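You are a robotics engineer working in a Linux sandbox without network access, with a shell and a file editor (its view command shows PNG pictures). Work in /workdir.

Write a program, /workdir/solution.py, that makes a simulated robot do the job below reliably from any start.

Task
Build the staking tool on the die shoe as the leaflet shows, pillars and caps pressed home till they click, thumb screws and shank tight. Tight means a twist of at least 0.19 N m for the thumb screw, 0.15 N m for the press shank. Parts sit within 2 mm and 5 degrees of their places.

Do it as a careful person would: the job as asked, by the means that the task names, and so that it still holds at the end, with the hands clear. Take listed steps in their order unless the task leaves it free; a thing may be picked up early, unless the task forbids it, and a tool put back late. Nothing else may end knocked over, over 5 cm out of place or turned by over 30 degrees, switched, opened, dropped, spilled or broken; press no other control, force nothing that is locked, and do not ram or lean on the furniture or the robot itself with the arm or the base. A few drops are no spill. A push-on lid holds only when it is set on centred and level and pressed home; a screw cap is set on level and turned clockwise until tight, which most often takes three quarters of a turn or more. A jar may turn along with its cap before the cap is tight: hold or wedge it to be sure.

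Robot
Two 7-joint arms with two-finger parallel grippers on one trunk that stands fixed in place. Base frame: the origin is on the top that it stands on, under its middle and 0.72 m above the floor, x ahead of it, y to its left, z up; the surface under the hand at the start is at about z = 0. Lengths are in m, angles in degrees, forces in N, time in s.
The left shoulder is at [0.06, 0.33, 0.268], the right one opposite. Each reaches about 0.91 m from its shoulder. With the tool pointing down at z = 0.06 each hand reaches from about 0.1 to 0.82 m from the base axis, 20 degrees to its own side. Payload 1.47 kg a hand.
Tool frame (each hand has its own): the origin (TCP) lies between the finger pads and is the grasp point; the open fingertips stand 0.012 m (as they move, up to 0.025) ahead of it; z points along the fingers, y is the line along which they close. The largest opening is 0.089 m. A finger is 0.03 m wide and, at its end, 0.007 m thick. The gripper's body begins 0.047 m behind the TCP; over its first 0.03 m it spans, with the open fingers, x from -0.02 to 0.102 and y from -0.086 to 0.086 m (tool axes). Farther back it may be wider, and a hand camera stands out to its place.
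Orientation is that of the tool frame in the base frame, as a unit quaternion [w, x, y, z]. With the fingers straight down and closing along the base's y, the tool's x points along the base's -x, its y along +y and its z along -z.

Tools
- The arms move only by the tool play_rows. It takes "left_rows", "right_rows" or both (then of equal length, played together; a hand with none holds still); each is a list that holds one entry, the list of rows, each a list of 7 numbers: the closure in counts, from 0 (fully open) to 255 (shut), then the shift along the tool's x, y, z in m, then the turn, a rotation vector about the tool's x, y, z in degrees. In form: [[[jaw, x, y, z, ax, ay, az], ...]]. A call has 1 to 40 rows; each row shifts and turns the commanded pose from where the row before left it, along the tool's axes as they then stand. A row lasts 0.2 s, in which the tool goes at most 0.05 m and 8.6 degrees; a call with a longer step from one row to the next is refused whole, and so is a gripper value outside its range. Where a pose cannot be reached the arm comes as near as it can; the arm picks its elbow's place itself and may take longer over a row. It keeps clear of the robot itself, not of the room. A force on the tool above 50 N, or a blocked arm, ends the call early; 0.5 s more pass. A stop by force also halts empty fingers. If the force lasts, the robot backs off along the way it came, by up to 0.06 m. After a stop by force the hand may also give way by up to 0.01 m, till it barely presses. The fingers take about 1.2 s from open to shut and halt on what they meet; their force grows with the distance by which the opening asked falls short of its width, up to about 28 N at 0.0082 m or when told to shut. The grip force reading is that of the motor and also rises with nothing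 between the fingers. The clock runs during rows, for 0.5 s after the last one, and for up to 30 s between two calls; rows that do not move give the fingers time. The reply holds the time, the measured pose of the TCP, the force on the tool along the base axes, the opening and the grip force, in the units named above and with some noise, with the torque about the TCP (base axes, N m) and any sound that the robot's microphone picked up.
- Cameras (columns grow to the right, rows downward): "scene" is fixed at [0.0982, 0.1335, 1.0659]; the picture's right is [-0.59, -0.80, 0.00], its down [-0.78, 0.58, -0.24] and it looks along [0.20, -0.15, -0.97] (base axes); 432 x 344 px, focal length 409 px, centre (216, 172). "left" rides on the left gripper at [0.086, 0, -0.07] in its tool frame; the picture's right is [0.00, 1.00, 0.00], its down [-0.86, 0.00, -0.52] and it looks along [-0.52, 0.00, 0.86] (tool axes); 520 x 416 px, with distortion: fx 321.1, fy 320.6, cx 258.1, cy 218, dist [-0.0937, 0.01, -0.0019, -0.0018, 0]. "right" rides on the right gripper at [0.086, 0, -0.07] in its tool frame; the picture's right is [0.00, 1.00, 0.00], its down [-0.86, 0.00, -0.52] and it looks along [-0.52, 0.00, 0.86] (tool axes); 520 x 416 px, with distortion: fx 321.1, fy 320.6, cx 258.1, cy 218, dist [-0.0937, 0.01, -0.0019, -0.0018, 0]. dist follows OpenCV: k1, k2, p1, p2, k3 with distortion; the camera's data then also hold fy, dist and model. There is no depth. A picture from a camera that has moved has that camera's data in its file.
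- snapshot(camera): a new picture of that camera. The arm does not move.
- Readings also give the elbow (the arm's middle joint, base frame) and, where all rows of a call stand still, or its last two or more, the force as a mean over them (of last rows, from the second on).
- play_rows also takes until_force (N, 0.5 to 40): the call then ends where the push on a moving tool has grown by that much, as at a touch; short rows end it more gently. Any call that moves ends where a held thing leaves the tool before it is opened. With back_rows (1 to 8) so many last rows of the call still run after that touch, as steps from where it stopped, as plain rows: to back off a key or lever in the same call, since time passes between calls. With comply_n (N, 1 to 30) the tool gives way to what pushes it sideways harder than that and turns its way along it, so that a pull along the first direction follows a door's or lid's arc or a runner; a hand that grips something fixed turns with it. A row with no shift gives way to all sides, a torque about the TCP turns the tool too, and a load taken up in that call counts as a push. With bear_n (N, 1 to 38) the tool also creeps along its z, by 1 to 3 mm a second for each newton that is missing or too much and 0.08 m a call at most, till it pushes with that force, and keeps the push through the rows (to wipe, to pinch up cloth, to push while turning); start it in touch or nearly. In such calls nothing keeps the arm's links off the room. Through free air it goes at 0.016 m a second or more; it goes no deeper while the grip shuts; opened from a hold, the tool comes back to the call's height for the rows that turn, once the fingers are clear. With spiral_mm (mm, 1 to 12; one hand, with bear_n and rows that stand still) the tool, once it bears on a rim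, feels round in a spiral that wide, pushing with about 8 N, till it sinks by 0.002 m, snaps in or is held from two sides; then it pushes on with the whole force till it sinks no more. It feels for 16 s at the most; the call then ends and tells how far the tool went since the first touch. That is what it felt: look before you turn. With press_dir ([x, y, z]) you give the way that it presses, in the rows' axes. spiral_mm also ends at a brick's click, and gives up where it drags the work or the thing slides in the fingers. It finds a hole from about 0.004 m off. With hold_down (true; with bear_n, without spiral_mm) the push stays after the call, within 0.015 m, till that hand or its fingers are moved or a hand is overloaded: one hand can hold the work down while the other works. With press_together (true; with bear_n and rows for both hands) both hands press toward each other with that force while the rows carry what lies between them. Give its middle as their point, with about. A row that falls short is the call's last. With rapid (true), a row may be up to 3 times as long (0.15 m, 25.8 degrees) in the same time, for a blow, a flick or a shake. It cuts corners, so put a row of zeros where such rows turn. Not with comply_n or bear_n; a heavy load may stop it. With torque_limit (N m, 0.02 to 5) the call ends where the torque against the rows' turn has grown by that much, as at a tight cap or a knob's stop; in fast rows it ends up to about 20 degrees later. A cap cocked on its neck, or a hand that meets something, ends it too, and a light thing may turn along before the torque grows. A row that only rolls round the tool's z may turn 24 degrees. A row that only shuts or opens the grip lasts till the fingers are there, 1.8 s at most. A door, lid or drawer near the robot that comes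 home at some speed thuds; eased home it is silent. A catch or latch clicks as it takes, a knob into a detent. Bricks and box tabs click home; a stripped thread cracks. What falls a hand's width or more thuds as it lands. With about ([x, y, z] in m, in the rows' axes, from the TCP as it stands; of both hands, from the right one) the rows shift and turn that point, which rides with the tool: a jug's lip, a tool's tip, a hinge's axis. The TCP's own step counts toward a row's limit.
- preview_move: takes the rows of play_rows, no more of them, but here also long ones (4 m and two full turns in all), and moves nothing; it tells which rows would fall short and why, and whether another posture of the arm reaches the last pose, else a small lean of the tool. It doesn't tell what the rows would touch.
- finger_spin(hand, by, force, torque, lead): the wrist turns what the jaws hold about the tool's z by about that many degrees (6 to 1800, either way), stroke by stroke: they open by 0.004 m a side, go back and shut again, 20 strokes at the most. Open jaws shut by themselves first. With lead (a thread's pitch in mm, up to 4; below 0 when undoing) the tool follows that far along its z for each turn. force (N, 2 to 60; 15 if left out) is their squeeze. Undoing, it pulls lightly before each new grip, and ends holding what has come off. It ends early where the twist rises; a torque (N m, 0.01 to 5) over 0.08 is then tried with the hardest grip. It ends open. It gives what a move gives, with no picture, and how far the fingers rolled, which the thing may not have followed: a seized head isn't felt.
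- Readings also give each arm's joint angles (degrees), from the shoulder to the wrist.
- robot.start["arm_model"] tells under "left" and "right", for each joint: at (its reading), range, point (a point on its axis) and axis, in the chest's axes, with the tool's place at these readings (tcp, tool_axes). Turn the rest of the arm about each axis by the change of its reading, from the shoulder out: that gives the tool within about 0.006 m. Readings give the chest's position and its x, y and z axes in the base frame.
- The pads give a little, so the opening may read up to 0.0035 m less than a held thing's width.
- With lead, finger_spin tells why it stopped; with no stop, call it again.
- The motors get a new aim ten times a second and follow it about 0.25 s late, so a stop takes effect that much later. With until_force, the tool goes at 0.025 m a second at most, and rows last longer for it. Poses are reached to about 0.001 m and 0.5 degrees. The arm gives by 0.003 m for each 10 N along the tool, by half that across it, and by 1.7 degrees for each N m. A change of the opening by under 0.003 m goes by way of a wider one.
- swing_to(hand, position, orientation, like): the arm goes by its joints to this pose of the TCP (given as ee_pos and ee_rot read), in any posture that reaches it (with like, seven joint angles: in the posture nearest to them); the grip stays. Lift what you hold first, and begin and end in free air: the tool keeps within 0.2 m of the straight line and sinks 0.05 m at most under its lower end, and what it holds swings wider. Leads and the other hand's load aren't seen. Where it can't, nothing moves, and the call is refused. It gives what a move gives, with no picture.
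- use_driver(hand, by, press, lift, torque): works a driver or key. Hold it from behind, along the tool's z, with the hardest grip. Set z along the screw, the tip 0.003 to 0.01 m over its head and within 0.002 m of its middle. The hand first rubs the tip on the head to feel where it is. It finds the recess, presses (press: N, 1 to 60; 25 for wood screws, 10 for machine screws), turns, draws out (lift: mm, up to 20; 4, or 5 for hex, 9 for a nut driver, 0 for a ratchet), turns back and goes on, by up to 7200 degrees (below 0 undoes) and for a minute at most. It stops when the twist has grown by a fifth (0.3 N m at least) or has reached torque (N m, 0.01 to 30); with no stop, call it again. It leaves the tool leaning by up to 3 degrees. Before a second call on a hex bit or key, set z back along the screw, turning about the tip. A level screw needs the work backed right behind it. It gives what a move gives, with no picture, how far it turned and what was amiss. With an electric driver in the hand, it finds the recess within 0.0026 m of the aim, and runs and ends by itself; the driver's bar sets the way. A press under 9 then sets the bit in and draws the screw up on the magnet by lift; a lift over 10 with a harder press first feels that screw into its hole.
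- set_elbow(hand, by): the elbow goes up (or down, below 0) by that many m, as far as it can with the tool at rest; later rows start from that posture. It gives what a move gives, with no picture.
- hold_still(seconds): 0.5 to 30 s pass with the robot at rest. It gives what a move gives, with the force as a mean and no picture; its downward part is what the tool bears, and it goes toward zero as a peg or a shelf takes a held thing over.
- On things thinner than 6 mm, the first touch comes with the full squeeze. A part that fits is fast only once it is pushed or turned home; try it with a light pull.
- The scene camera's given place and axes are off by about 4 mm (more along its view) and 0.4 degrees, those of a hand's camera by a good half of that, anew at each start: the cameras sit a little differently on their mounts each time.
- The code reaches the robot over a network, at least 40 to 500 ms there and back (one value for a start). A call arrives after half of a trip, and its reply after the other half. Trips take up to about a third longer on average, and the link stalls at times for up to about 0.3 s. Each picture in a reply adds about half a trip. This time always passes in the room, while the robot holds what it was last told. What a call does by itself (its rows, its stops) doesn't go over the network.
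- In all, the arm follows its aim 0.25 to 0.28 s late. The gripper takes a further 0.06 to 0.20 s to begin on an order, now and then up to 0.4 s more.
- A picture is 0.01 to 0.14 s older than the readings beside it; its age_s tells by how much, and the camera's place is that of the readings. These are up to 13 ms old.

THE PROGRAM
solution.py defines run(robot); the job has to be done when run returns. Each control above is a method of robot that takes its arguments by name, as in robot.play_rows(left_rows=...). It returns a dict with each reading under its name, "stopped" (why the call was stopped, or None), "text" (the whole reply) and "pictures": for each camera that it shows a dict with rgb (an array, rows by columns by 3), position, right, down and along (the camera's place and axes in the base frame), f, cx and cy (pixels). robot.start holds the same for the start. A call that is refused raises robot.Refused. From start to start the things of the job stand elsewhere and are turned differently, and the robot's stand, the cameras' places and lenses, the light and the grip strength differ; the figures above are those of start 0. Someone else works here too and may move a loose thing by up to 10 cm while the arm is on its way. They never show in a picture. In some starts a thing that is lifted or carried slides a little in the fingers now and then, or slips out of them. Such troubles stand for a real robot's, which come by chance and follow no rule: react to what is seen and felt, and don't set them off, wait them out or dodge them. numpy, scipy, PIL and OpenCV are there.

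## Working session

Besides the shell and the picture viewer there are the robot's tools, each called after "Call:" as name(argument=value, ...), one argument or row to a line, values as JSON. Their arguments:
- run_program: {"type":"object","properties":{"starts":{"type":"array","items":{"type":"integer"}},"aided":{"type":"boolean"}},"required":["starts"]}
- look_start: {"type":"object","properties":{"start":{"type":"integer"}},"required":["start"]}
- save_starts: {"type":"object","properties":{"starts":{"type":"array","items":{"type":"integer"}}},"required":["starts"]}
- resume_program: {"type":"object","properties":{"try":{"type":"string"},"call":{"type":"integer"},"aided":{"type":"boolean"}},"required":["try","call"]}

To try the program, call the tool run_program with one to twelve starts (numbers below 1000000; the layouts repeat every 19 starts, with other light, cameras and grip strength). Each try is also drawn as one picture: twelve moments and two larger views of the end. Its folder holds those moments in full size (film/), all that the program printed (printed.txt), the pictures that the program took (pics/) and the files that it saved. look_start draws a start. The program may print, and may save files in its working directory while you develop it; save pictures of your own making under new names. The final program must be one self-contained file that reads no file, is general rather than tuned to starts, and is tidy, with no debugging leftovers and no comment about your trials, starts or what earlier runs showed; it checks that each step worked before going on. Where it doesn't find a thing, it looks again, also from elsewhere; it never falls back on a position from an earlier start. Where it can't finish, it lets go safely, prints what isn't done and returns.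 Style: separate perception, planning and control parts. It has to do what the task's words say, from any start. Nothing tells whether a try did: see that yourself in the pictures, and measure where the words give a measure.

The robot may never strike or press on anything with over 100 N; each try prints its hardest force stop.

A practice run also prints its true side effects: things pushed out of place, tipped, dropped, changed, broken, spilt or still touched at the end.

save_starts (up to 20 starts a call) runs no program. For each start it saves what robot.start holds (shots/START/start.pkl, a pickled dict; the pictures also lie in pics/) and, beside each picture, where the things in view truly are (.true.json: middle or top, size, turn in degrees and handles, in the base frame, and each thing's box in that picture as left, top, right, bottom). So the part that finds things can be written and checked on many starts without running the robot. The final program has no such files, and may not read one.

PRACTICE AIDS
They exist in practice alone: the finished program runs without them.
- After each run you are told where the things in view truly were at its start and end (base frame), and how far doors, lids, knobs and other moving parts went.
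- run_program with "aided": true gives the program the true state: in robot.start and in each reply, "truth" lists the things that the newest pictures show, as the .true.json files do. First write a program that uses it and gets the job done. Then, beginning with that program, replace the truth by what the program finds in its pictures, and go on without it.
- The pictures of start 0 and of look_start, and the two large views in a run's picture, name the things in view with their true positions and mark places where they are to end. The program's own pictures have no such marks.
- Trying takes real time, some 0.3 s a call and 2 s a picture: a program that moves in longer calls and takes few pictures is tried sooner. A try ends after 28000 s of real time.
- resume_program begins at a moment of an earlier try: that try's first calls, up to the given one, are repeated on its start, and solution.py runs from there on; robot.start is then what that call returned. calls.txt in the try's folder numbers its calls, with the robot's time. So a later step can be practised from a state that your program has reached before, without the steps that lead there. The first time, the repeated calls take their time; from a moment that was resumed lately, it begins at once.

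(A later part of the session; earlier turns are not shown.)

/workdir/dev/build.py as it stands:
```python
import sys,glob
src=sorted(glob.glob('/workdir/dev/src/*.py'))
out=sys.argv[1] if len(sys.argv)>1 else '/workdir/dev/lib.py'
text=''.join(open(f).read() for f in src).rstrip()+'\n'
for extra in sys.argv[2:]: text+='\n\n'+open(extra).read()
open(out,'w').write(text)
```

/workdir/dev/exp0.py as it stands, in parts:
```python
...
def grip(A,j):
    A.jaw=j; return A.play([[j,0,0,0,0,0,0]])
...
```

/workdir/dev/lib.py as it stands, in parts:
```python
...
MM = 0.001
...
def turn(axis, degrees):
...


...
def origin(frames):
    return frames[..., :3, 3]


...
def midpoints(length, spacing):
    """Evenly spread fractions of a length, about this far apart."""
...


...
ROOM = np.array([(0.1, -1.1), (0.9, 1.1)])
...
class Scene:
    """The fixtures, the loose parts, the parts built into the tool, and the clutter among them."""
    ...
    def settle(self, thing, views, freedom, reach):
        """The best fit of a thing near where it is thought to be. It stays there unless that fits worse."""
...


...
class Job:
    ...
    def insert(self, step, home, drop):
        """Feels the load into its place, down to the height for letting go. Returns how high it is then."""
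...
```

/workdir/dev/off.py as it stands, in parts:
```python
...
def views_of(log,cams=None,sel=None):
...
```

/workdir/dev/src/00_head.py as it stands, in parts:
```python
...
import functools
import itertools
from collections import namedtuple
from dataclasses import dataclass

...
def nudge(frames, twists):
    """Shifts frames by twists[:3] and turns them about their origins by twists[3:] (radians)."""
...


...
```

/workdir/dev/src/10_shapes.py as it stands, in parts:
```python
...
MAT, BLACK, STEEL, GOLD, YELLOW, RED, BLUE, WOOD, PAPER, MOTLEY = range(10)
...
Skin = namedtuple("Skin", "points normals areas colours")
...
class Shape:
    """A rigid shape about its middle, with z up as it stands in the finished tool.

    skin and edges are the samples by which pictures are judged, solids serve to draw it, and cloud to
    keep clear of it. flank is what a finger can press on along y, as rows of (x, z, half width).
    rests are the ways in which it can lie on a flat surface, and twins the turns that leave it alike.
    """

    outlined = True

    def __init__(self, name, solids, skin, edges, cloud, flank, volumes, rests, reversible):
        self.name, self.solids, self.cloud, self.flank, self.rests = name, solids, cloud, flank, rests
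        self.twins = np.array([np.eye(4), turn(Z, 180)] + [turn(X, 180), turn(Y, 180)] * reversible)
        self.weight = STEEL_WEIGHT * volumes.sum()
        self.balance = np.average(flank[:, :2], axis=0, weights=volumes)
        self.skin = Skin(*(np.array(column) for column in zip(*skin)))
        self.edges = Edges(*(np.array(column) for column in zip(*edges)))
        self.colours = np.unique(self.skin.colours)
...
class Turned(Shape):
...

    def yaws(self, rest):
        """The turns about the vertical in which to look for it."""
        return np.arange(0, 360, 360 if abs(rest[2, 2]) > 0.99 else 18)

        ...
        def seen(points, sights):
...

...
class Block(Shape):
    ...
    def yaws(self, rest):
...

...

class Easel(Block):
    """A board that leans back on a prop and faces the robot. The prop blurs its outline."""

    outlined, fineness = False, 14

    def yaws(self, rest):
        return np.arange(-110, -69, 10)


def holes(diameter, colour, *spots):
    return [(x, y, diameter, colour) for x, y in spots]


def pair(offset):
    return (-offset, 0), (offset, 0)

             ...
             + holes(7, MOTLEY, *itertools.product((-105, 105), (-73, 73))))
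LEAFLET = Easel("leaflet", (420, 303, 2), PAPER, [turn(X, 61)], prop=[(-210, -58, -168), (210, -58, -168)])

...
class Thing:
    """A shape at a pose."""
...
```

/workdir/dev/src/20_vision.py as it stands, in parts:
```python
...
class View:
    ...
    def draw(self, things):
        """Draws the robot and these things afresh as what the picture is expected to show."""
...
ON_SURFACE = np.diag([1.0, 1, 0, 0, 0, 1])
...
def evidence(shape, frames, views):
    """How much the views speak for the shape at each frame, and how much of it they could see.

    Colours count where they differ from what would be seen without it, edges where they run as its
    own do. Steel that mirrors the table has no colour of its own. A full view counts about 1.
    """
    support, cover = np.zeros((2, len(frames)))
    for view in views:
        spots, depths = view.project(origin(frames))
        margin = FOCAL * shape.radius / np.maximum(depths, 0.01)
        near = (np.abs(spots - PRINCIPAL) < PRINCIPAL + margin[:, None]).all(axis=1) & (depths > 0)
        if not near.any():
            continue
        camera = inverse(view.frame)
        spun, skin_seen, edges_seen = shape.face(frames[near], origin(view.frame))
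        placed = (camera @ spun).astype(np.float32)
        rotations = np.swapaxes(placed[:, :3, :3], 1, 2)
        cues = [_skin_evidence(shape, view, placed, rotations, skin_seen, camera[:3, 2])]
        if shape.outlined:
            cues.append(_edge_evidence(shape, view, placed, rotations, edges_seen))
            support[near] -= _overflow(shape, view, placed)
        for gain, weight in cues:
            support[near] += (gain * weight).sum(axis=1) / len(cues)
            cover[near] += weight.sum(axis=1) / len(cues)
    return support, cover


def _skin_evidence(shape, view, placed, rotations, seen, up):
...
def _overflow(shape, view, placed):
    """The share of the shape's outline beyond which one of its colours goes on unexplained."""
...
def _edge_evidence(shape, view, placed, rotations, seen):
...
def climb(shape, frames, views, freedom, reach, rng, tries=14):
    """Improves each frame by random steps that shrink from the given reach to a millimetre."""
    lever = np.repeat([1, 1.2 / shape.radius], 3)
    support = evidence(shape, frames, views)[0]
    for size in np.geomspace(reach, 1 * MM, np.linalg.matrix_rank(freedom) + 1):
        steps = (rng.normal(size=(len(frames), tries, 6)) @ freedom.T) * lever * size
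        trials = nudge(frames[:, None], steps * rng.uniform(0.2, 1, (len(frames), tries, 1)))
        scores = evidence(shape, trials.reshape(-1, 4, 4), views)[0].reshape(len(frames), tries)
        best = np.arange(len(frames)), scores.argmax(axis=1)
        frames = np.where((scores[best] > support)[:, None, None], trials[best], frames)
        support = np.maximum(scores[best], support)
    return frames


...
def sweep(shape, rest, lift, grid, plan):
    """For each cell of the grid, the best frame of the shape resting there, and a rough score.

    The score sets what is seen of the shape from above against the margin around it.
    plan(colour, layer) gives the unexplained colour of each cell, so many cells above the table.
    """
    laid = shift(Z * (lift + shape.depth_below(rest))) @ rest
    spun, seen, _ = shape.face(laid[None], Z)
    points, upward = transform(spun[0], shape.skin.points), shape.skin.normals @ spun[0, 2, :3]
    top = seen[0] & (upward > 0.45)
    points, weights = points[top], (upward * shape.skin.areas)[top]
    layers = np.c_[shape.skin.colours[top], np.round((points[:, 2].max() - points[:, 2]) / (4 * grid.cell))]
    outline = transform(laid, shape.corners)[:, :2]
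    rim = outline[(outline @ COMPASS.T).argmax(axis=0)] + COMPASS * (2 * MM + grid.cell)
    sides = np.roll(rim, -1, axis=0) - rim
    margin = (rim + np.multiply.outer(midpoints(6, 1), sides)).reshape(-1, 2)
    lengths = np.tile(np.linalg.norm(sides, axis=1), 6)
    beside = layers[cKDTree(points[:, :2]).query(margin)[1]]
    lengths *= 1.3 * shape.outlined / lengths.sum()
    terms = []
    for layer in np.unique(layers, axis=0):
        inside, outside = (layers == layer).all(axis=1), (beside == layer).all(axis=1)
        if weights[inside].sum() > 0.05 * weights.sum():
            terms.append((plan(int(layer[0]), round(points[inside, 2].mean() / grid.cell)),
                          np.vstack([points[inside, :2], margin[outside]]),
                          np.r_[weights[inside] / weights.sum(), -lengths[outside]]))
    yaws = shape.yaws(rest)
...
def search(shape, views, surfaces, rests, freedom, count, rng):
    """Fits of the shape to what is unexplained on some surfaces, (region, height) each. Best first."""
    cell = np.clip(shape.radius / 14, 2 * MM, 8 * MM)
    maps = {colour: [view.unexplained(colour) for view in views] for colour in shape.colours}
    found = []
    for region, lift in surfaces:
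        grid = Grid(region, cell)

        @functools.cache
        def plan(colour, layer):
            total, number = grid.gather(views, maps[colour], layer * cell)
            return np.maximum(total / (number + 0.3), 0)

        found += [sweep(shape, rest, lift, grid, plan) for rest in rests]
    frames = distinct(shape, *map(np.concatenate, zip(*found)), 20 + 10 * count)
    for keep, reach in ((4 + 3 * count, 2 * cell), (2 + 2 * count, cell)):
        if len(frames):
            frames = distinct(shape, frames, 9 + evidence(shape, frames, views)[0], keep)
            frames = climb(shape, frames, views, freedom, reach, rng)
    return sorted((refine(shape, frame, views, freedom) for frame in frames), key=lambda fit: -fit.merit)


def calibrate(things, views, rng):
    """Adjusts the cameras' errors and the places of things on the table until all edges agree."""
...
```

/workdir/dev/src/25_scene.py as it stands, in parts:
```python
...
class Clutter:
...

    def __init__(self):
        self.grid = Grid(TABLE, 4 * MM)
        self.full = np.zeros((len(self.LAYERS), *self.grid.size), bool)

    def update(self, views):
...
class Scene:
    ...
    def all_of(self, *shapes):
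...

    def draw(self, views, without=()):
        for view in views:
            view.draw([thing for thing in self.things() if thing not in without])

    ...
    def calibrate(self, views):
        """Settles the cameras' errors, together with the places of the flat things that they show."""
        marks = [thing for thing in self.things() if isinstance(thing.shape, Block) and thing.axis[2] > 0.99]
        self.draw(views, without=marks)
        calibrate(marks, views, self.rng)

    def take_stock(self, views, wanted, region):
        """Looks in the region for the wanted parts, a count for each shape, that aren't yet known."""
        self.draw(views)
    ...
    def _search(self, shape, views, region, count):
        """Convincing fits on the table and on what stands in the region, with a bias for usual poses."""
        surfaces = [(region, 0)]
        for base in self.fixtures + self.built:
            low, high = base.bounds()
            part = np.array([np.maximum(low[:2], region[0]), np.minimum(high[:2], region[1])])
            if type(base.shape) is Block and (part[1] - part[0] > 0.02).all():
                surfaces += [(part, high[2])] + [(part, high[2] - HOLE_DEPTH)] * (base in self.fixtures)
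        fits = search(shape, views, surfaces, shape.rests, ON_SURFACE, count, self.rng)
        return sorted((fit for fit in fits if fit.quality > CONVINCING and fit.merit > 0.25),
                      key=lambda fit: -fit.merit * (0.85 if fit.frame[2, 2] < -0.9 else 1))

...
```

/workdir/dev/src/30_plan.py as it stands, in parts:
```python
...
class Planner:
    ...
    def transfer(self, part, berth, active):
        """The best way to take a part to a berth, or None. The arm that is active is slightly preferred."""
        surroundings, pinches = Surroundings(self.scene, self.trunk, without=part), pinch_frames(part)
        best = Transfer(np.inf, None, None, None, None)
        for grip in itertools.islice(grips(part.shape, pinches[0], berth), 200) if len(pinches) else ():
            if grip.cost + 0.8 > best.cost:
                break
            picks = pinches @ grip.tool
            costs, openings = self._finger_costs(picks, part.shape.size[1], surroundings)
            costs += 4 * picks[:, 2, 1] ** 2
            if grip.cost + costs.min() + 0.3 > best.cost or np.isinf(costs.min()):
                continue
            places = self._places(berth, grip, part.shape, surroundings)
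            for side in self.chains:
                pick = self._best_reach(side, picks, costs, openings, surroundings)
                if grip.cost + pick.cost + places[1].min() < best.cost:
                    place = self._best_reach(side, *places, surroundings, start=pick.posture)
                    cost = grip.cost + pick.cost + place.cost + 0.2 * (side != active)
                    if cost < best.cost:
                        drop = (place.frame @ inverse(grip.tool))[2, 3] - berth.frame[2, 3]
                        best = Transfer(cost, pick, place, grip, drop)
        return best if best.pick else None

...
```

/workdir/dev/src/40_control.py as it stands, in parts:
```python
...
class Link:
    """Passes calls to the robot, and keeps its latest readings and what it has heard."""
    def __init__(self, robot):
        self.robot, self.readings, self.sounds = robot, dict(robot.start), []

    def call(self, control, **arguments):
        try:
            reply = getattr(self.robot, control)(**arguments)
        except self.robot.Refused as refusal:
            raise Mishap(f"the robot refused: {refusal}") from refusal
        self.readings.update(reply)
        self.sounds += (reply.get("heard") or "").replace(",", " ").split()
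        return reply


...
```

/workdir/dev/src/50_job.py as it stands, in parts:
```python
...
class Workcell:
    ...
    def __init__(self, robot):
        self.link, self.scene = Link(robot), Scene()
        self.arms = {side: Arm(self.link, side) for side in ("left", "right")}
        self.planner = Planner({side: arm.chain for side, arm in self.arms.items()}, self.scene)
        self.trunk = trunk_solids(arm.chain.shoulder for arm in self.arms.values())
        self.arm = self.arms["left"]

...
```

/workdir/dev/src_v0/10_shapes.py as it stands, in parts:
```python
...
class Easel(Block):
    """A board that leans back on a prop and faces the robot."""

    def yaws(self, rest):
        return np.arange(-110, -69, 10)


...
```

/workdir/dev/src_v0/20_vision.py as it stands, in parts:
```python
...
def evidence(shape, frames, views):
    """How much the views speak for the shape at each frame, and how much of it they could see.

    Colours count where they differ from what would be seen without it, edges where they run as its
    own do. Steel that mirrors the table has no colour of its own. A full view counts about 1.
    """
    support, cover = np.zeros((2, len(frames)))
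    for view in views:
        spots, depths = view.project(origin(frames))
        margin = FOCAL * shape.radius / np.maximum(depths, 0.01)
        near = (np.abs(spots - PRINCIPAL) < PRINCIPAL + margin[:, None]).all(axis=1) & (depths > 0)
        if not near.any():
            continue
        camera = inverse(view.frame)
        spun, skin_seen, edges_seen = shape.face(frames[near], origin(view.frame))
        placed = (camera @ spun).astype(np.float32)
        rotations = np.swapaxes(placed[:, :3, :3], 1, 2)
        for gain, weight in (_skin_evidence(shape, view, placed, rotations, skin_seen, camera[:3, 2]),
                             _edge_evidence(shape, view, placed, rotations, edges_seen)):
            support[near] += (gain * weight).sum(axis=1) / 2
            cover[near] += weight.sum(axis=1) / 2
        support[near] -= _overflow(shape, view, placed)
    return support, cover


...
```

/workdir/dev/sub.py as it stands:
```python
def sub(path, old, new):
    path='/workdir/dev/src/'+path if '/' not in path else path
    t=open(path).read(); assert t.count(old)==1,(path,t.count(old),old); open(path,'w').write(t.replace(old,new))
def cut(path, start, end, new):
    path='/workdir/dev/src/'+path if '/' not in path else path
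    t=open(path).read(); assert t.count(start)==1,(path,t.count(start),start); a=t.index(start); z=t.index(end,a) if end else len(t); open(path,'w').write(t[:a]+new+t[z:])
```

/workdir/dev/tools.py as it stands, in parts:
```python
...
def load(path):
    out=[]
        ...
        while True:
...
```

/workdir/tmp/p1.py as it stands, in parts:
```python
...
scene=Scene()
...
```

```bash
cd /workdir; export OMP_NUM_THREADS=1 OPENBLAS_NUM_THREADS=1
python - <<'E'
import sys; sys.path.insert(0,'dev')
from sub import *
sub('10_shapes.py','''    outlined = True
''','''    overhangs = False
''')
sub('10_shapes.py','''faces the robot. The prop blurs its outline."""

    outlined, fineness = False, 14''','''faces the robot."""

    overhangs, fineness = True, 12''')
sub('20_vision.py','''        cues = [_skin_evidence(shape, view, placed, rotations, skin_seen, camera[:3, 2])]
        if shape.outlined:
            cues.append(_edge_evidence(shape, view, placed, rotations, edges_seen))
            support[near] -= _overflow(shape, view, placed)
        for gain, weight in cues:
            support[near] += (gain * weight).sum(axis=1) / len(cues)
            cover[near] += weight.sum(axis=1) / len(cues)
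''','''        for gain, weight in (_skin_evidence(shape, view, placed, rotations, skin_seen, camera[:3, 2]),
                             _edge_evidence(shape, view, placed, rotations, edges_seen)):
            support[near] += (gain * weight).sum(axis=1) / 2
            cover[near] += weight.sum(axis=1) / 2
        support[near] -= _overflow(shape, view, placed)
''')
sub('20_vision.py','1.3 * shape.outlined / lengths.sum()','(0 if shape.overhangs else 1.3) / lengths.sum()')
sub('20_vision.py','''    for keep, reach in ((4 + 3 * count, 2 * cell), (2 + 2 * count, cell)):''','''    for keep, reach in [(8, 4 * cell)] * 3 * shape.overhangs + [(4 + 3 * count, 2 * cell), (2 + 2 * count, cell)]:''')
E
python dev/build.py
cat > tmp/a2.py <<'E'
import sys; sys.path.insert(0,'/workdir/dev')
from off import *
def show(F): return '%s %.1f'%((origin(F)[:2]*1000).round(),np.degrees(np.arctan2(F[1,0],F[0,0])))
for s in (0,1,2,5,6,17):
    log=load(f'runs/012_start{s}')
    al,c=views_of(log)
    vs=al[:5]
    for seed in (0,1):
        sc=Scene(); sc.rng=np.random.default_rng(seed); t0=time.time(); out=[]
        for k in range(3):
            sc.draw(vs)
            f=search(LEAFLET,vs,[(ROOM,0)],LEAFLET.rests,ON_SURFACE,1,sc.rng)[0]
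            out+=['|',show(f.frame),'%.2f %.2f'%(f.quality,f.merit)]
            if k<2: sc.fixtures.append(Thing(LEAFLET,f.frame))
        out+=['%.1fs ||'%(time.time()-t0)]
        for t in sc.fixtures: f=sc.settle(t,al,ON_SURFACE,0.02); out+=[show(f.frame)]
        print(s,*out,'%.1fs'%(time.time()-t0))
E
python tmp/a2.py
```

```text
0 | [608. -50.] -90.1 0.44 0.50 | [610. 732.] -90.3 0.61 0.44 | [ 640. 1061.] -100.4 0.03 -0.02 11.3s || [608. -50.] -90.2 [609. 731.] -89.8 14.9s
0 | [608. -50.] -90.4 0.56 0.70 | [610. 732.] -90.3 0.61 0.44 | [ 630. 1063.] -96.3 0.09 -0.01 10.7s || [608. -50.] -90.3 [609. 731.] -89.9 14.7s
1 | [604. 959.] -89.8 0.53 0.25 | [ 265. -893.] -84.9 0.05 0.00 | [560. 121.] -92.6 0.42 0.49 10.3s || [603. 980.] -90.5 [ 266. -892.] -84.5 12.4s
1 | [604. 958.] -89.9 0.52 0.24 | [ 316. -916.] -61.8 0.13 0.01 | [560. 121.] -92.3 0.42 0.49 10.0s || [604. 958.] -89.8 [ 316. -935.] -52.1 12.1s
2 | [606.  50.] -89.6 0.59 0.73 | [605. 830.] -90.0 0.74 0.43 | [348. 462.] -88.9 0.11 -0.01 11.2s || [607.  50.] -89.7 [605. 831.] -90.0 16.5s
2 | [606.  50.] -89.6 0.57 0.70 | [605. 809.] -90.0 0.46 0.25 | [345. 122.] -92.7 0.10 -0.04 11.4s || [607.  50.] -89.7 [606. 819.] -89.7 17.0s
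5 | [556. 901.] -90.2 0.35 0.17 | [ 322. 1039.] -110.8 0.02 -0.01 | [ 146. -590.] -73.8 -0.44 -0.12 10.7s || [556. 902.] -90.1 [ 323. 1039.] -111.0 12.8s
5 | [556. 901.] -90.2 0.35 0.17 | [ 297. 1050.] -125.0 0.00 0.00 | [555. 149.] -89.7 0.13 -0.02 10.8s || [556. 902.] -90.1 [ 297. 1050.] -125.0 12.8s
6 | [589. -13.] -92.0 0.42 0.47 | [606. 730.] -89.8 0.76 0.58 | [346. 823.] -94.6 0.09 -0.01 11.6s || [588. -12.] -91.8 [606. 730.] -89.7 15.3s
6 | [589. -13.] -92.0 0.41 0.46 | [606. 730.] -89.8 0.76 0.58 | [324. 859.] -89.1 0.16 0.02 11.9s || [588. -13.] -92.1 [606. 730.] -89.7 16.0s
17 | [555. 930.] -90.0 0.67 0.33 | [216. 954.] -136.3 0.00 0.00 | [554.  70.] -91.5 0.39 0.46 11.3s || [555. 930.] -90.0 [216. 954.] -136.3 13.5s
17 | [556. 930.] -88.8 0.62 0.30 | [ 282. 1042.] -91.7 0.14 0.01 | [554.  71.] -91.5 0.40 0.47 10.5s || [555. 931.] -90.2 [ 283. 1043.] -92.2 12.5s
```

```bash
cd /workdir; export OMP_NUM_THREADS=1 OPENBLAS_NUM_THREADS=1
python - <<'E'
import sys; sys.path.insert(0,'dev')
from sub import *
sub('10_shapes.py','''    overhangs = False
''','''    outlined = True
''')
cut('10_shapes.py','class Easel(Block):','    def yaws(self, rest):\n        return np.arange(-110','''class Easel(Block):
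    """A board that leans back on a prop and faces the robot. It is told by its colour and the mat at its foot."""

    outlined, fineness = False, 12

    def __init__(self, name, width, length, lean, footprint):
        rest = turn(X, lean)
        foot, back, up = -length / 2 * Y, rest[1, :3], rest[2, :3]
        super().__init__(name, (width, length, 2), PAPER, [rest],
                         prop=[foot + footprint * back + side * width / 2 * X for side in (-1, 1)])
        apron = [((foot - ahead * back + along * width * X) * MM, up, 0.001 * self.mean_area * 6, MAT)
                 for ahead in (3, 7, 12, 18) for along in midpoints(16, 1) - 0.5]
        self.skin = Skin(*(np.concatenate([own, extra]) for own, extra in zip(self.skin, zip(*apron))))

''')
sub('10_shapes.py','0.001 * self.mean_area * 6','self.mean_area / 160')
sub('10_shapes.py','(420, 303, 2), PAPER, [turn(X, 61)], prop=[(-210, -58, -168), (210, -58, -168)]','width=420, length=303, lean=61, footprint=193')
sub('20_vision.py','''        for gain, weight in (_skin_evidence(shape, view, placed, rotations, skin_seen, camera[:3, 2]),
                             _edge_evidence(shape, view, placed, rotations, edges_seen)):
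            support[near] += (gain * weight).sum(axis=1) / 2
            cover[near] += weight.sum(axis=1) / 2
        support[near] -= _overflow(shape, view, placed)
''','''        cues = [_skin_evidence(shape, view, placed, rotations, skin_seen, camera[:3, 2])]
        if shape.outlined:
            cues.append(_edge_evidence(shape, view, placed, rotations, edges_seen))
            support[near] -= _overflow(shape, view, placed)
        for gain, weight in cues:
            support[near] += (gain * weight).sum(axis=1) / len(cues)
            cover[near] += weight.sum(axis=1) / len(cues)
''')
sub('20_vision.py','(0 if shape.overhangs else 1.3) / lengths.sum()','1.3 * shape.outlined / lengths.sum()')
sub('20_vision.py','[(8, 4 * cell)] * 3 * shape.overhangs + [(4 + 3 * count, 2 * cell), (2 + 2 * count, cell)]','((4 + 3 * count, 2 * cell), (2 + 2 * count, cell))')
sub('20_vision.py','top = seen[0] & (upward > 0.45)','top = seen[0] & (upward > 0.45) & (shape.skin.colours != MAT)')
E
python dev/build.py; python tmp/a2.py
```

```text
0 | [607. -52.] -90.0 0.44 0.81 | [610. 733.] -90.2 0.41 0.41 | [ 620. 1060.] -109.9 -0.03 -0.05 3.9s || [606. -53.] -90.2 [610. 732.] -90.2 7.4s
0 | [607. -49.] -90.3 0.44 0.81 | [610. 726.] -90.2 0.41 0.42 | [ 610. 1041.] -103.8 -0.00 -0.05 4.0s || [606. -53.] -90.3 [610. 726.] -90.2 7.6s
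1 | [559. 118.] -92.5 0.43 0.81 | [604. 977.] -89.9 0.44 0.29 | [ 332. 1096.] -91.5 0.09 0.00 4.0s || [560. 119.] -92.6 [604. 980.] -89.9 7.3s
1 | [559. 102.] -92.7 0.41 0.74 | [604. 959.] -90.0 0.39 0.27 | [ 330. 1095.] -90.9 0.09 0.00 4.0s || [559. 102.] -92.7 [604. 960.] -90.0 7.5s
2 | [606.  51.] -89.7 0.43 0.78 | [605. 825.] -90.0 0.42 0.34 | [ 214. -693.] -106.0 -0.19 -0.09 4.3s || [606.  50.] -89.8 [605. 827.] -89.9 9.2s
2 | [606.  51.] -89.7 0.42 0.78 | [605. 811.] -90.0 0.38 0.31 | [288. 880.] -72.2 -0.07 -0.08 4.1s || [606.  50.] -89.8 [605. 812.] -90.0 8.9s
5 | [551. 154.] -90.8 0.39 0.66 | [554. 903.] -90.9 0.43 0.37 | [ 335. 1036.] -112.4 0.16 0.02 4.1s || [552. 154.] -90.8 [554. 903.] -91.0 7.3s
5 | [550. 148.] -88.9 0.38 0.63 | [556. 905.] -90.2 0.42 0.37 | [ 328. 1035.] -110.4 0.15 0.01 4.0s || [551. 149.] -88.9 [556. 905.] -90.2 7.0s
6 | [584. -11.] -91.3 0.38 0.67 | [606. 729.] -89.9 0.40 0.41 | [826.  85.] -97.4 0.19 0.02 4.0s || [584. -11.] -91.7 [606. 730.] -89.7 7.4s
6 | [583. -13.] -91.2 0.41 0.74 | [605. 718.] -89.7 0.40 0.42 | [802.  38.] -90.6 0.15 0.01 3.9s || [584. -13.] -91.2 [606. 719.] -89.7 7.4s
17 | [554.  70.] -91.5 0.41 0.70 | [555. 925.] -90.0 0.51 0.41 | [ 278. 1044.] -92.5 0.16 0.02 4.3s || [554.  70.] -91.4 [555. 924.] -90.0 7.7s
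17 | [554.  69.] -91.5 0.41 0.70 | [555. 925.] -90.0 0.52 0.42 | [590.  49.] -91.4 0.13 0.01 4.6s || [554.  69.] -91.4 [555. 925.] -90.0 8.0s
```

```bash
cd /workdir; export OMP_NUM_THREADS=1 OPENBLAS_NUM_THREADS=1
python - <<'E'
import sys; sys.path.insert(0,'dev')
from sub import *
sub('10_shapes.py','self.mean_area / 160','self.mean_area / 240')
sub('20_vision.py','''        steps = (rng.normal(size=(len(frames), tries, 6)) @ freedom.T) * lever * size
        trials = nudge(frames[:, None], steps * rng.uniform(0.2, 1, (len(frames), tries, 1)))
''','''        steps = rng.normal(size=(len(frames), tries, 6)) * rng.uniform(size=(len(frames), tries, 6)) ** 1.5
        trials = nudge(frames[:, None], (steps @ freedom.T) * lever * 1.3 * size)
''')
sub('25_scene.py','''    def __init__(self):
        self.fixtures, self.loose, self.built = [], [], []
''','''    def __init__(self, keep_alive):
        self.keep_alive = keep_alive
        self.fixtures, self.loose, self.built = [], [], []
''')
sub('25_scene.py','''    def draw(self, views, without=()):
''','''    def draw(self, views, without=()):
        self.keep_alive()
''')
sub('25_scene.py','''        surfaces = [(region, 0)]
''','''        self.keep_alive()
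        surfaces = [(region, 0)]
''')
sub('25_scene.py','''        calibrate(marks, views, self.rng)
''','''        calibrate(marks, views, self.rng)
        for leaflet in self.all_of(LEAFLET):
            leaflet.frame = self.settle(leaflet, views, ON_SURFACE, 0.02).frame
''')
sub('30_plan.py','''            if grip.cost + 0.8 > best.cost:
                break
''','''            if grip.cost + 0.8 > best.cost:
                break
            self.scene.keep_alive()
''')
sub('40_control.py','''        self.robot, self.readings, self.sounds = robot, dict(robot.start), []

''','''        self.robot, self.readings, self.sounds = robot, dict(robot.start), []
        self._last_call = time.monotonic()

    def keep_alive(self):
        """Breaks a long silence, so that the connection stays up while the program computes."""
        if time.monotonic() - self._last_call > 20:
            self.call("hold_still", seconds=0.5)

''')
sub('40_control.py','''        self.readings.update(reply)
''','''        self._last_call = time.monotonic()
        self.readings.update(reply)
''')
sub('00_head.py','import itertools\n','import itertools\nimport time\n')
sub('50_job.py','''        self.link, self.scene = Link(robot), Scene()
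''','''        self.link = Link(robot)
        self.scene = Scene(self.link.keep_alive)
''')
sub('dev/off.py','sc=Scene()','sc=Scene(lambda:0)')
E
sed -i 's/Scene()/Scene(lambda:0)/' tmp/a2.py tmp/p1.py
python dev/build.py; python tmp/a2.py; python dev/build.py solution.py dev/hook.py
```

```text
0 | [607. -49.] -90.3 0.51 0.88 | [610. 726.] -90.2 0.49 0.47 | [ 618. 1055.] -109.3 -0.00 -0.03 3.9s || [606. -52.] -90.2 [610. 726.] -90.2 7.3s
0 | [607. -49.] -90.3 0.51 0.88 | [610. 696.] -90.2 0.42 0.40 | [ 620. 1063.] -102.5 0.10 -0.00 4.4s || [605. -47.] -90.4 [610. 724.] -90.1 7.7s
1 | [559. 114.] -92.5 0.51 0.88 | [604. 958.] -89.9 0.46 0.30 | [ 318. 1092.] -87.5 0.09 0.00 3.8s || [560. 116.] -92.6 [604. 958.] -89.8 7.0s
1 | [559. 110.] -92.6 0.48 0.81 | [604. 958.] -89.8 0.46 0.30 | [ 332. 1079.] -99.8 0.08 0.00 4.0s || [560. 119.] -92.7 [604. 958.] -89.8 7.5s
2 | [606.  51.] -89.7 0.50 0.86 | [605. 828.] -90.0 0.49 0.36 | [ 220. -671.] -109.5 -0.17 -0.07 4.3s || [605.  50.] -89.9 [605. 830.] -89.9 9.3s
2 | [606.  50.] -89.8 0.50 0.86 | [605. 814.] -90.0 0.45 0.33 | [ 213. -693.] -106.1 -0.15 -0.06 4.0s || [606.  50.] -89.8 [605. 831.] -90.0 8.7s
5 | [552. 150.] -89.3 0.45 0.73 | [556. 905.] -90.2 0.49 0.41 | [ 323. 1035.] -108.6 0.15 0.01 4.3s || [552. 151.] -89.2 [556. 905.] -90.2 7.5s
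5 | [553. 132.] -89.8 0.42 0.65 | [556. 902.] -90.1 0.47 0.38 | [ 339. 1033.] -116.1 0.15 0.01 4.3s || [553. 150.] -88.8 [556. 902.] -90.1 7.3s
6 | [586.  -9.] -92.5 0.47 0.79 | [606. 729.] -89.9 0.48 0.46 | [317. 828.] -85.7 -0.06 -0.07 3.9s || [586.  -9.] -92.5 [606. 730.] -89.7 7.3s
6 | [584. -13.] -91.4 0.47 0.79 | [606. 730.] -89.8 0.48 0.46 | [838.  71.] -96.9 0.15 0.01 4.7s || [585. -12.] -91.3 [606. 730.] -89.7 8.1s
17 | [554.  68.] -91.4 0.50 0.81 | [555. 930.] -90.0 0.57 0.43 | [ 279. 1047.] -90.7 0.17 0.02 4.4s || [554.  68.] -91.4 [555. 930.] -90.0 7.9s
17 | [554.  67.] -91.3 0.50 0.82 | [555. 931.] -90.0 0.57 0.42 | [ 277. 1045.] -89.9 0.17 0.02 4.4s || [554.  68.] -91.4 [555. 930.] -90.0 7.9s
```

Call:
run_program(
  starts=[0,1,2,5,17],
  aided=true,
)

```text
start 0: the program ran to its end; ended at 2089 s after 1034 calls; force stops 0; side effects: none; picture: runs/013_start0/film.png
truly, at the start (base frame, m): anvil block middle [0.424, -0.009, 0.008], turned 169.0 degrees; punch plate middle [0.429, -0.344, 0.006], turned -71.0 degrees; backing plate middle [0.28, -0.35, 0.008], turned 39.0 degrees; dowel pin middle [0.569, 0.206, 0.015], turned 123.0 degrees; stop post middle [0.416, -0.142, 0.029], turned -15.0 degrees; die spring middle [0.192, -0.014, 0.024], turned -108.0 degrees; staking punch middle [0.209, 0.367, 0.004], turned 62.0 degrees; dowel pin middle [0.295, 0.333, 0.015], turned -110.0 degrees; stop post middle [0.49, 0.263, 0.029], turned 170.0 degrees; die spring middle [0.299, -0.457, 0.024], turned -134.0 degrees; staking punch middle [0.459, 0.054, 0.004], turned -48.0 degrees; guide pillar middle [0.423, 0.285, 0.05], turned -90.0 degrees; thumb screw middle [0.46, 0.127, 0.02], turned 23.0 degrees; pillar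 cap middle [0.069, -0.194, 0.008], turned 174.0 degrees; guide pillar middle [0.423, 0.235, 0.05], turned -90.0 degrees; thumb screw middle [0.253, 0.117, 0.02], turned 132.0 degrees
truly, at the end (base frame, m): anvil block middle [0.318, -0.05, 0.028], turned 90.0 degrees; punch plate middle [0.27, -0.241, 0.022], turned 91.0 degrees; backing plate middle [0.256, -0.242, 0.022], turned 91.0 degrees; stop post middle [0.318, -0.097, 0.033], turned 2.0 degrees; die spring middle [0.318, -0.122, 0.044], turned -84.0 degrees; dowel pin middle [0.318, -0.027, 0.019], turned -153.0 degrees; stop post middle [0.318, -0.003, 0.033], turned 140.0 degrees; die spring middle [0.318, 0.022, 0.044], turned -18.0 degrees; guide pillar middle [0.318, 0.022, 0.05], turned -124.0 degrees; thumb screw middle [0.249, -0.208, 0.022], turned -89.0 degrees; pillar cap middle [0.069, -0.194, 0.008], turned 174.0 degrees; guide pillar middle [0.318, -0.122, 0.05], turned -138.0 degrees; thumb screw middle [0.25, -0.274, 0.022], turned 91.0 degrees; pillar cap middle [0.184, -0.161, 0.008], turned -132.0 degrees; press shank middle [0.222, -0.242, 0.022], turned -89.0 degrees; narrow yellow plug middle [0.288, -0.765, 0.004], turned 0.0 degrees
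left 4 troubles 10

start 1: the program ran to its end; ended at 1131 s after 541 calls; force stops 0; side effects: none; picture: runs/013_start1/film.png
truly, at the start (base frame, m): anvil block middle [0.406, -0.064, 0.008], turned 154.0 degrees; punch plate middle [0.505, -0.2, 0.006], turned -162.0 degrees; backing plate middle [0.379, 0.035, 0.008], turned -84.0 degrees; dowel pin middle [0.593, 0.366, 0.015], turned 34.0 degrees; stop post middle [0.205, 0.448, 0.029], turned -124.0 degrees; die spring middle [0.304, 0.034, 0.024], turned -85.0 degrees; staking punch middle [0.452, 0.149, 0.004], turned 171.0 degrees; dowel pin middle [0.24, 0.376, 0.015], turned -157.0 degrees; stop post middle [0.557, 0.56, 0.029], turned -25.0 degrees; staking punch middle [0.201, 0.208, 0.004], turned -15.0 degrees; guide pillar middle [0.423, 0.535, 0.05], turned -90.0 degrees; thumb screw middle [0.43, 0.234, 0.02], turned -25.0 degrees; pillar cap middle [0.214, 0.071, 0.008], turned -124.0 degrees; guide pillar middle [0.423, 0.485, 0.05], turned -90.0 degrees; thumb screw middle [0.377, 0.253, 0.02], turned 100.0 degrees; press shank middle [0.49, 0.397, 0.012], turned -86.0 degrees
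truly, at the end (base frame, m): anvil block middle [0.318, 0.201, 0.028], turned -90.0 degrees; punch plate middle [0.318, 0.2, 0.074], turned -90.0 degrees; backing plate middle [0.379, 0.035, 0.008], turned -84.0 degrees; stop post middle [0.318, 0.153, 0.033], turned -166.0 degrees; die spring middle [0.318, 0.128, 0.044], turned -54.0 degrees; staking punch middle [0.452, 0.149, 0.004], turned 171.0 degrees; dowel pin middle [0.318, 0.177, 0.019], turned -141.0 degrees; stop post middle [0.318, 0.247, 0.033], turned -59.0 degrees; die spring middle [0.318, 0.272, 0.044], turned 126.0 degrees; staking punch middle [0.318, 0.193, 0.066], turned 71.0 degrees; guide pillar middle [0.318, 0.272, 0.05], turned -139.0 degrees; thumb screw middle [0.43, 0.234, 0.02], turned -25.0 degrees; pillar cap middle [0.214, 0.071, 0.008], turned -124.0 degrees; guide pillar middle [0.318, 0.128, 0.05], turned -152.0 degrees; thumb screw middle [0.377, 0.253, 0.02], turned 100.0 degrees; press shank middle [0.49, 0.397, 0.012], turned -86.0 degrees
left 11 troubles 10

start 2: the program ran to its end; ended at 813 s after 390 calls; force stops 0; side effects: none; picture: runs/013_start2/film.png
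truly, at the start (base frame, m): anvil block middle [0.219, -0.008, 0.008], turned -165.0 degrees; punch plate middle [0.545, -0.24, 0.006], turned 19.0 degrees; backing plate middle [0.353, -0.177, 0.008], turned -5.0 degrees; dowel pin middle [0.45, 0.159, 0.015], turned 139.0 degrees; stop post middle [0.429, 0.066, 0.029], turned 156.0 degrees; die spring middle [0.251, -0.336, 0.024], turned 142.0 degrees; staking punch middle [0.129, 0.251, 0.004], turned 69.0 degrees; dowel pin middle [0.127, 0.149, 0.015], turned -79.0 degrees; stop post middle [0.478, -0.035, 0.029], turned 114.0 degrees; die spring middle [0.396, -0.406, 0.024], turned -103.0 degrees; staking punch middle [0.376, 0.082, 0.004], turned 161.0 degrees; guide pillar middle [0.423, 0.385, 0.05], turned -90.0 degrees; thumb screw middle [0.478, 0.1, 0.02], turned 149.0 degrees; pillar cap middle [0.204, -0.077, 0.008], turned -102.0 degrees; guide pillar middle [0.423, 0.335, 0.05], turned -90.0 degrees; thumb screw middle [0.207, 0.135, 0.02], turned -112.0 degrees
truly, at the end (base frame, m): anvil block middle [0.318, 0.049, 0.028], turned 90.0 degrees; punch plate middle [0.545, -0.24, 0.006], turned 19.0 degrees; backing plate middle [0.353, -0.177, 0.008], turned -5.0 degrees; stop post middle [0.318, 0.003, 0.033], turned 153.0 degrees; die spring middle [0.302, -0.349, 0.024], turned 129.0 degrees; die spring middle [0.396, -0.406, 0.024], turned -103.0 degrees; guide pillar middle [0.318, -0.022, 0.05], turned -158.0 degrees; pillar cap middle [0.351, -0.075, 0.008], turned -90.0 degrees; narrow yellow plug middle [0.288, -0.665, 0.004], turned 0.0 degrees; wide yellow plug middle [0.333, -0.667, 0.005], turned 0.0 degrees; left click button middle [0.373, 0.489, 0.009], turned -87.0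 degrees
left 14 troubles 10

start 5: the program ran to its end; ended at 1266 s after 701 calls; force stops 0; side effects: none; picture: runs/013_start5/film.png
truly, at the start (base frame, m): anvil block middle [0.285, -0.343, 0.008], turned -176.0 degrees; punch plate middle [0.367, -0.108, 0.006], turned 174.0 degrees; backing plate middle [0.137, 0.129, 0.008], turned -72.0 degrees; dowel pin middle [0.383, 0.089, 0.015], turned 99.0 degrees; die spring middle [0.115, -0.058, 0.024], turned 127.0 degrees; staking punch middle [0.428, 0.122, 0.004], turned 166.0 degrees; stop post middle [0.434, 0.359, 0.029], turned -117.0 degrees; die spring middle [0.283, -0.021, 0.024], turned 9.0 degrees; staking punch middle [0.401, 0.026, 0.004], turned 171.0 degrees; guide pillar middle [0.373, 0.485, 0.05], turned -90.0 degrees; pillar cap middle [0.328, -0.198, 0.008], turned 66.0 degrees; guide pillar middle [0.373, 0.435, 0.05], turned -90.0 degrees; thumb screw middle [0.268, 0.268, 0.008], turned 175.0 degrees; pillar cap middle [0.345, 0.087, 0.008], turned -4.0 degrees; press shank middle [0.397, 0.576, 0.028], turned 176.0 degrees; leaflet middle [0.577, 0.15, 0.133], turned -90.0 degrees
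truly, at the end (base frame, m): anvil block middle [0.267, 0.151, 0.028], turned -90.0 degrees; punch plate middle [0.268, 0.15, 0.074], turned -90.0 degrees; backing plate middle [0.269, 0.15, 0.088], turned -90.0 degrees; dowel pin middle [0.268, 0.127, 0.019], turned 105.0 degrees; stop post middle [0.268, 0.197, 0.033], turned -86.0 degrees; die spring middle [0.268, 0.222, 0.044], turned -162.0 degrees; staking punch middle [0.269, 0.143, 0.066], turned 105.0 degrees; dowel pin middle [0.268, 0.173, 0.019], turned -105.0 degrees; stop post middle [0.268, 0.103, 0.033], turned 176.0 degrees; die spring middle [0.269, 0.078, 0.044], turned -17.0 degrees; staking punch middle [0.268, 0.157, 0.066], turned -74.0 degrees; guide pillar middle [0.268, 0.222, 0.05], turned 136.0 degrees; thumb screw middle [0.179, 0.298, 0.02], turned -106.0 degrees; pillar cap middle [0.328, -0.198, 0.008], turned 66.0 degrees; guide pillar middle [0.268, 0.078, 0.05], turned -148.0 degrees; thumb screw middle [0.268, 0.183, 0.098], turned 75.0 degrees
Traceback (most recent call last):
  File "solution.py", line 822, in refine
    slopes = np.vstack([equation[0] for equation in equations]) @ spread
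             ~~~~~~~~~^^^^^^^^^^^^^^^^^^^^^^^^^^^^^^^^^^^^^^^^^
ValueError: need at least one array to concatenate
left 7 troubles 3

start 17: the program ran to its end; ended at 207 s after 97 calls; force stops 0; side effects: none; picture: runs/013_start17/film.png
truly, at the start (base frame, m): anvil block middle [0.273, -0.113, 0.008], turned 104.0 degrees; punch plate middle [0.416, 0.038, 0.006], turned -105.0 degrees; backing plate middle [0.218, -0.269, 0.008], turned 142.0 degrees; dowel pin middle [0.444, 0.284, 0.015], turned -40.0 degrees; stop post middle [0.327, 0.102, 0.029], turned -116.0 degrees; die spring middle [0.391, 0.164, 0.024], turned 67.0 degrees; staking punch middle [0.184, 0.284, 0.004], turned -13.0 degrees; stop post middle [0.318, 0.442, 0.034], turned -138.0 degrees; die spring middle [0.131, -0.187, 0.024], turned -108.0 degrees; staking punch middle [0.362, 0.214, 0.004], turned 68.0 degrees; guide pillar middle [0.373, 0.485, 0.05], turned -90.0 degrees; thumb screw middle [0.501, 0.461, 0.02], turned 73.0 degrees; pillar cap middle [0.437, -0.179, 0.008], turned 164.0 degrees; guide pillar middle [0.373, 0.435, 0.05], turned -90.0 degrees; thumb screw middle [0.158, 0.072, 0.02], turned -108.0 degrees; pillar cap middle [0.082, 0.007, 0.008], turned -27.0 degrees
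truly, at the end (base frame, m): anvil block middle [0.273, -0.113, 0.008], turned 104.0 degrees; punch plate middle [0.416, 0.038, 0.006], turned -105.0 degrees; backing plate middle [0.218, -0.269, 0.008], turned 142.0 degrees; dowel pin middle [0.444, 0.284, 0.015], turned -40.0 degrees; stop post middle [0.327, 0.102, 0.029], turned -116.0 degrees; die spring middle [0.391, 0.164, 0.024], turned 67.0 degrees; staking punch middle [0.184, 0.284, 0.004], turned -13.0 degrees; dowel pin middle [0.136, 0.264, 0.015], turned -11.0 degrees; stop post middle [0.318, 0.442, 0.034], turned -138.0 degrees; die spring middle [0.131, -0.187, 0.024], turned -108.0 degrees; staking punch middle [0.362, 0.214, 0.004], turned 68.0 degrees; guide pillar middle [0.373, 0.485, 0.05], turned -90.0 degrees; thumb screw middle [0.501, 0.461, 0.02], turned 73.0 degrees; pillar cap middle [0.437, -0.179, 0.008], turned 164.0 degrees; guide pillar middle [0.373, 0.435, 0.05], turned -90.0 degrees; thumb screw middle [0.158, 0.072, 0.02], turned -108.0 degrees
Traceback (most recent call last):
  File "solution.py", line 822, in refine
    slopes = np.vstack([equation[0] for equation in equations]) @ spread
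             ~~~~~~~~~^^^^^^^^^^^^^^^^^^^^^^^^^^^^^^^^^^^^^^^^^
ValueError: need at least one array to concatenate
left 21 troubles 0
```

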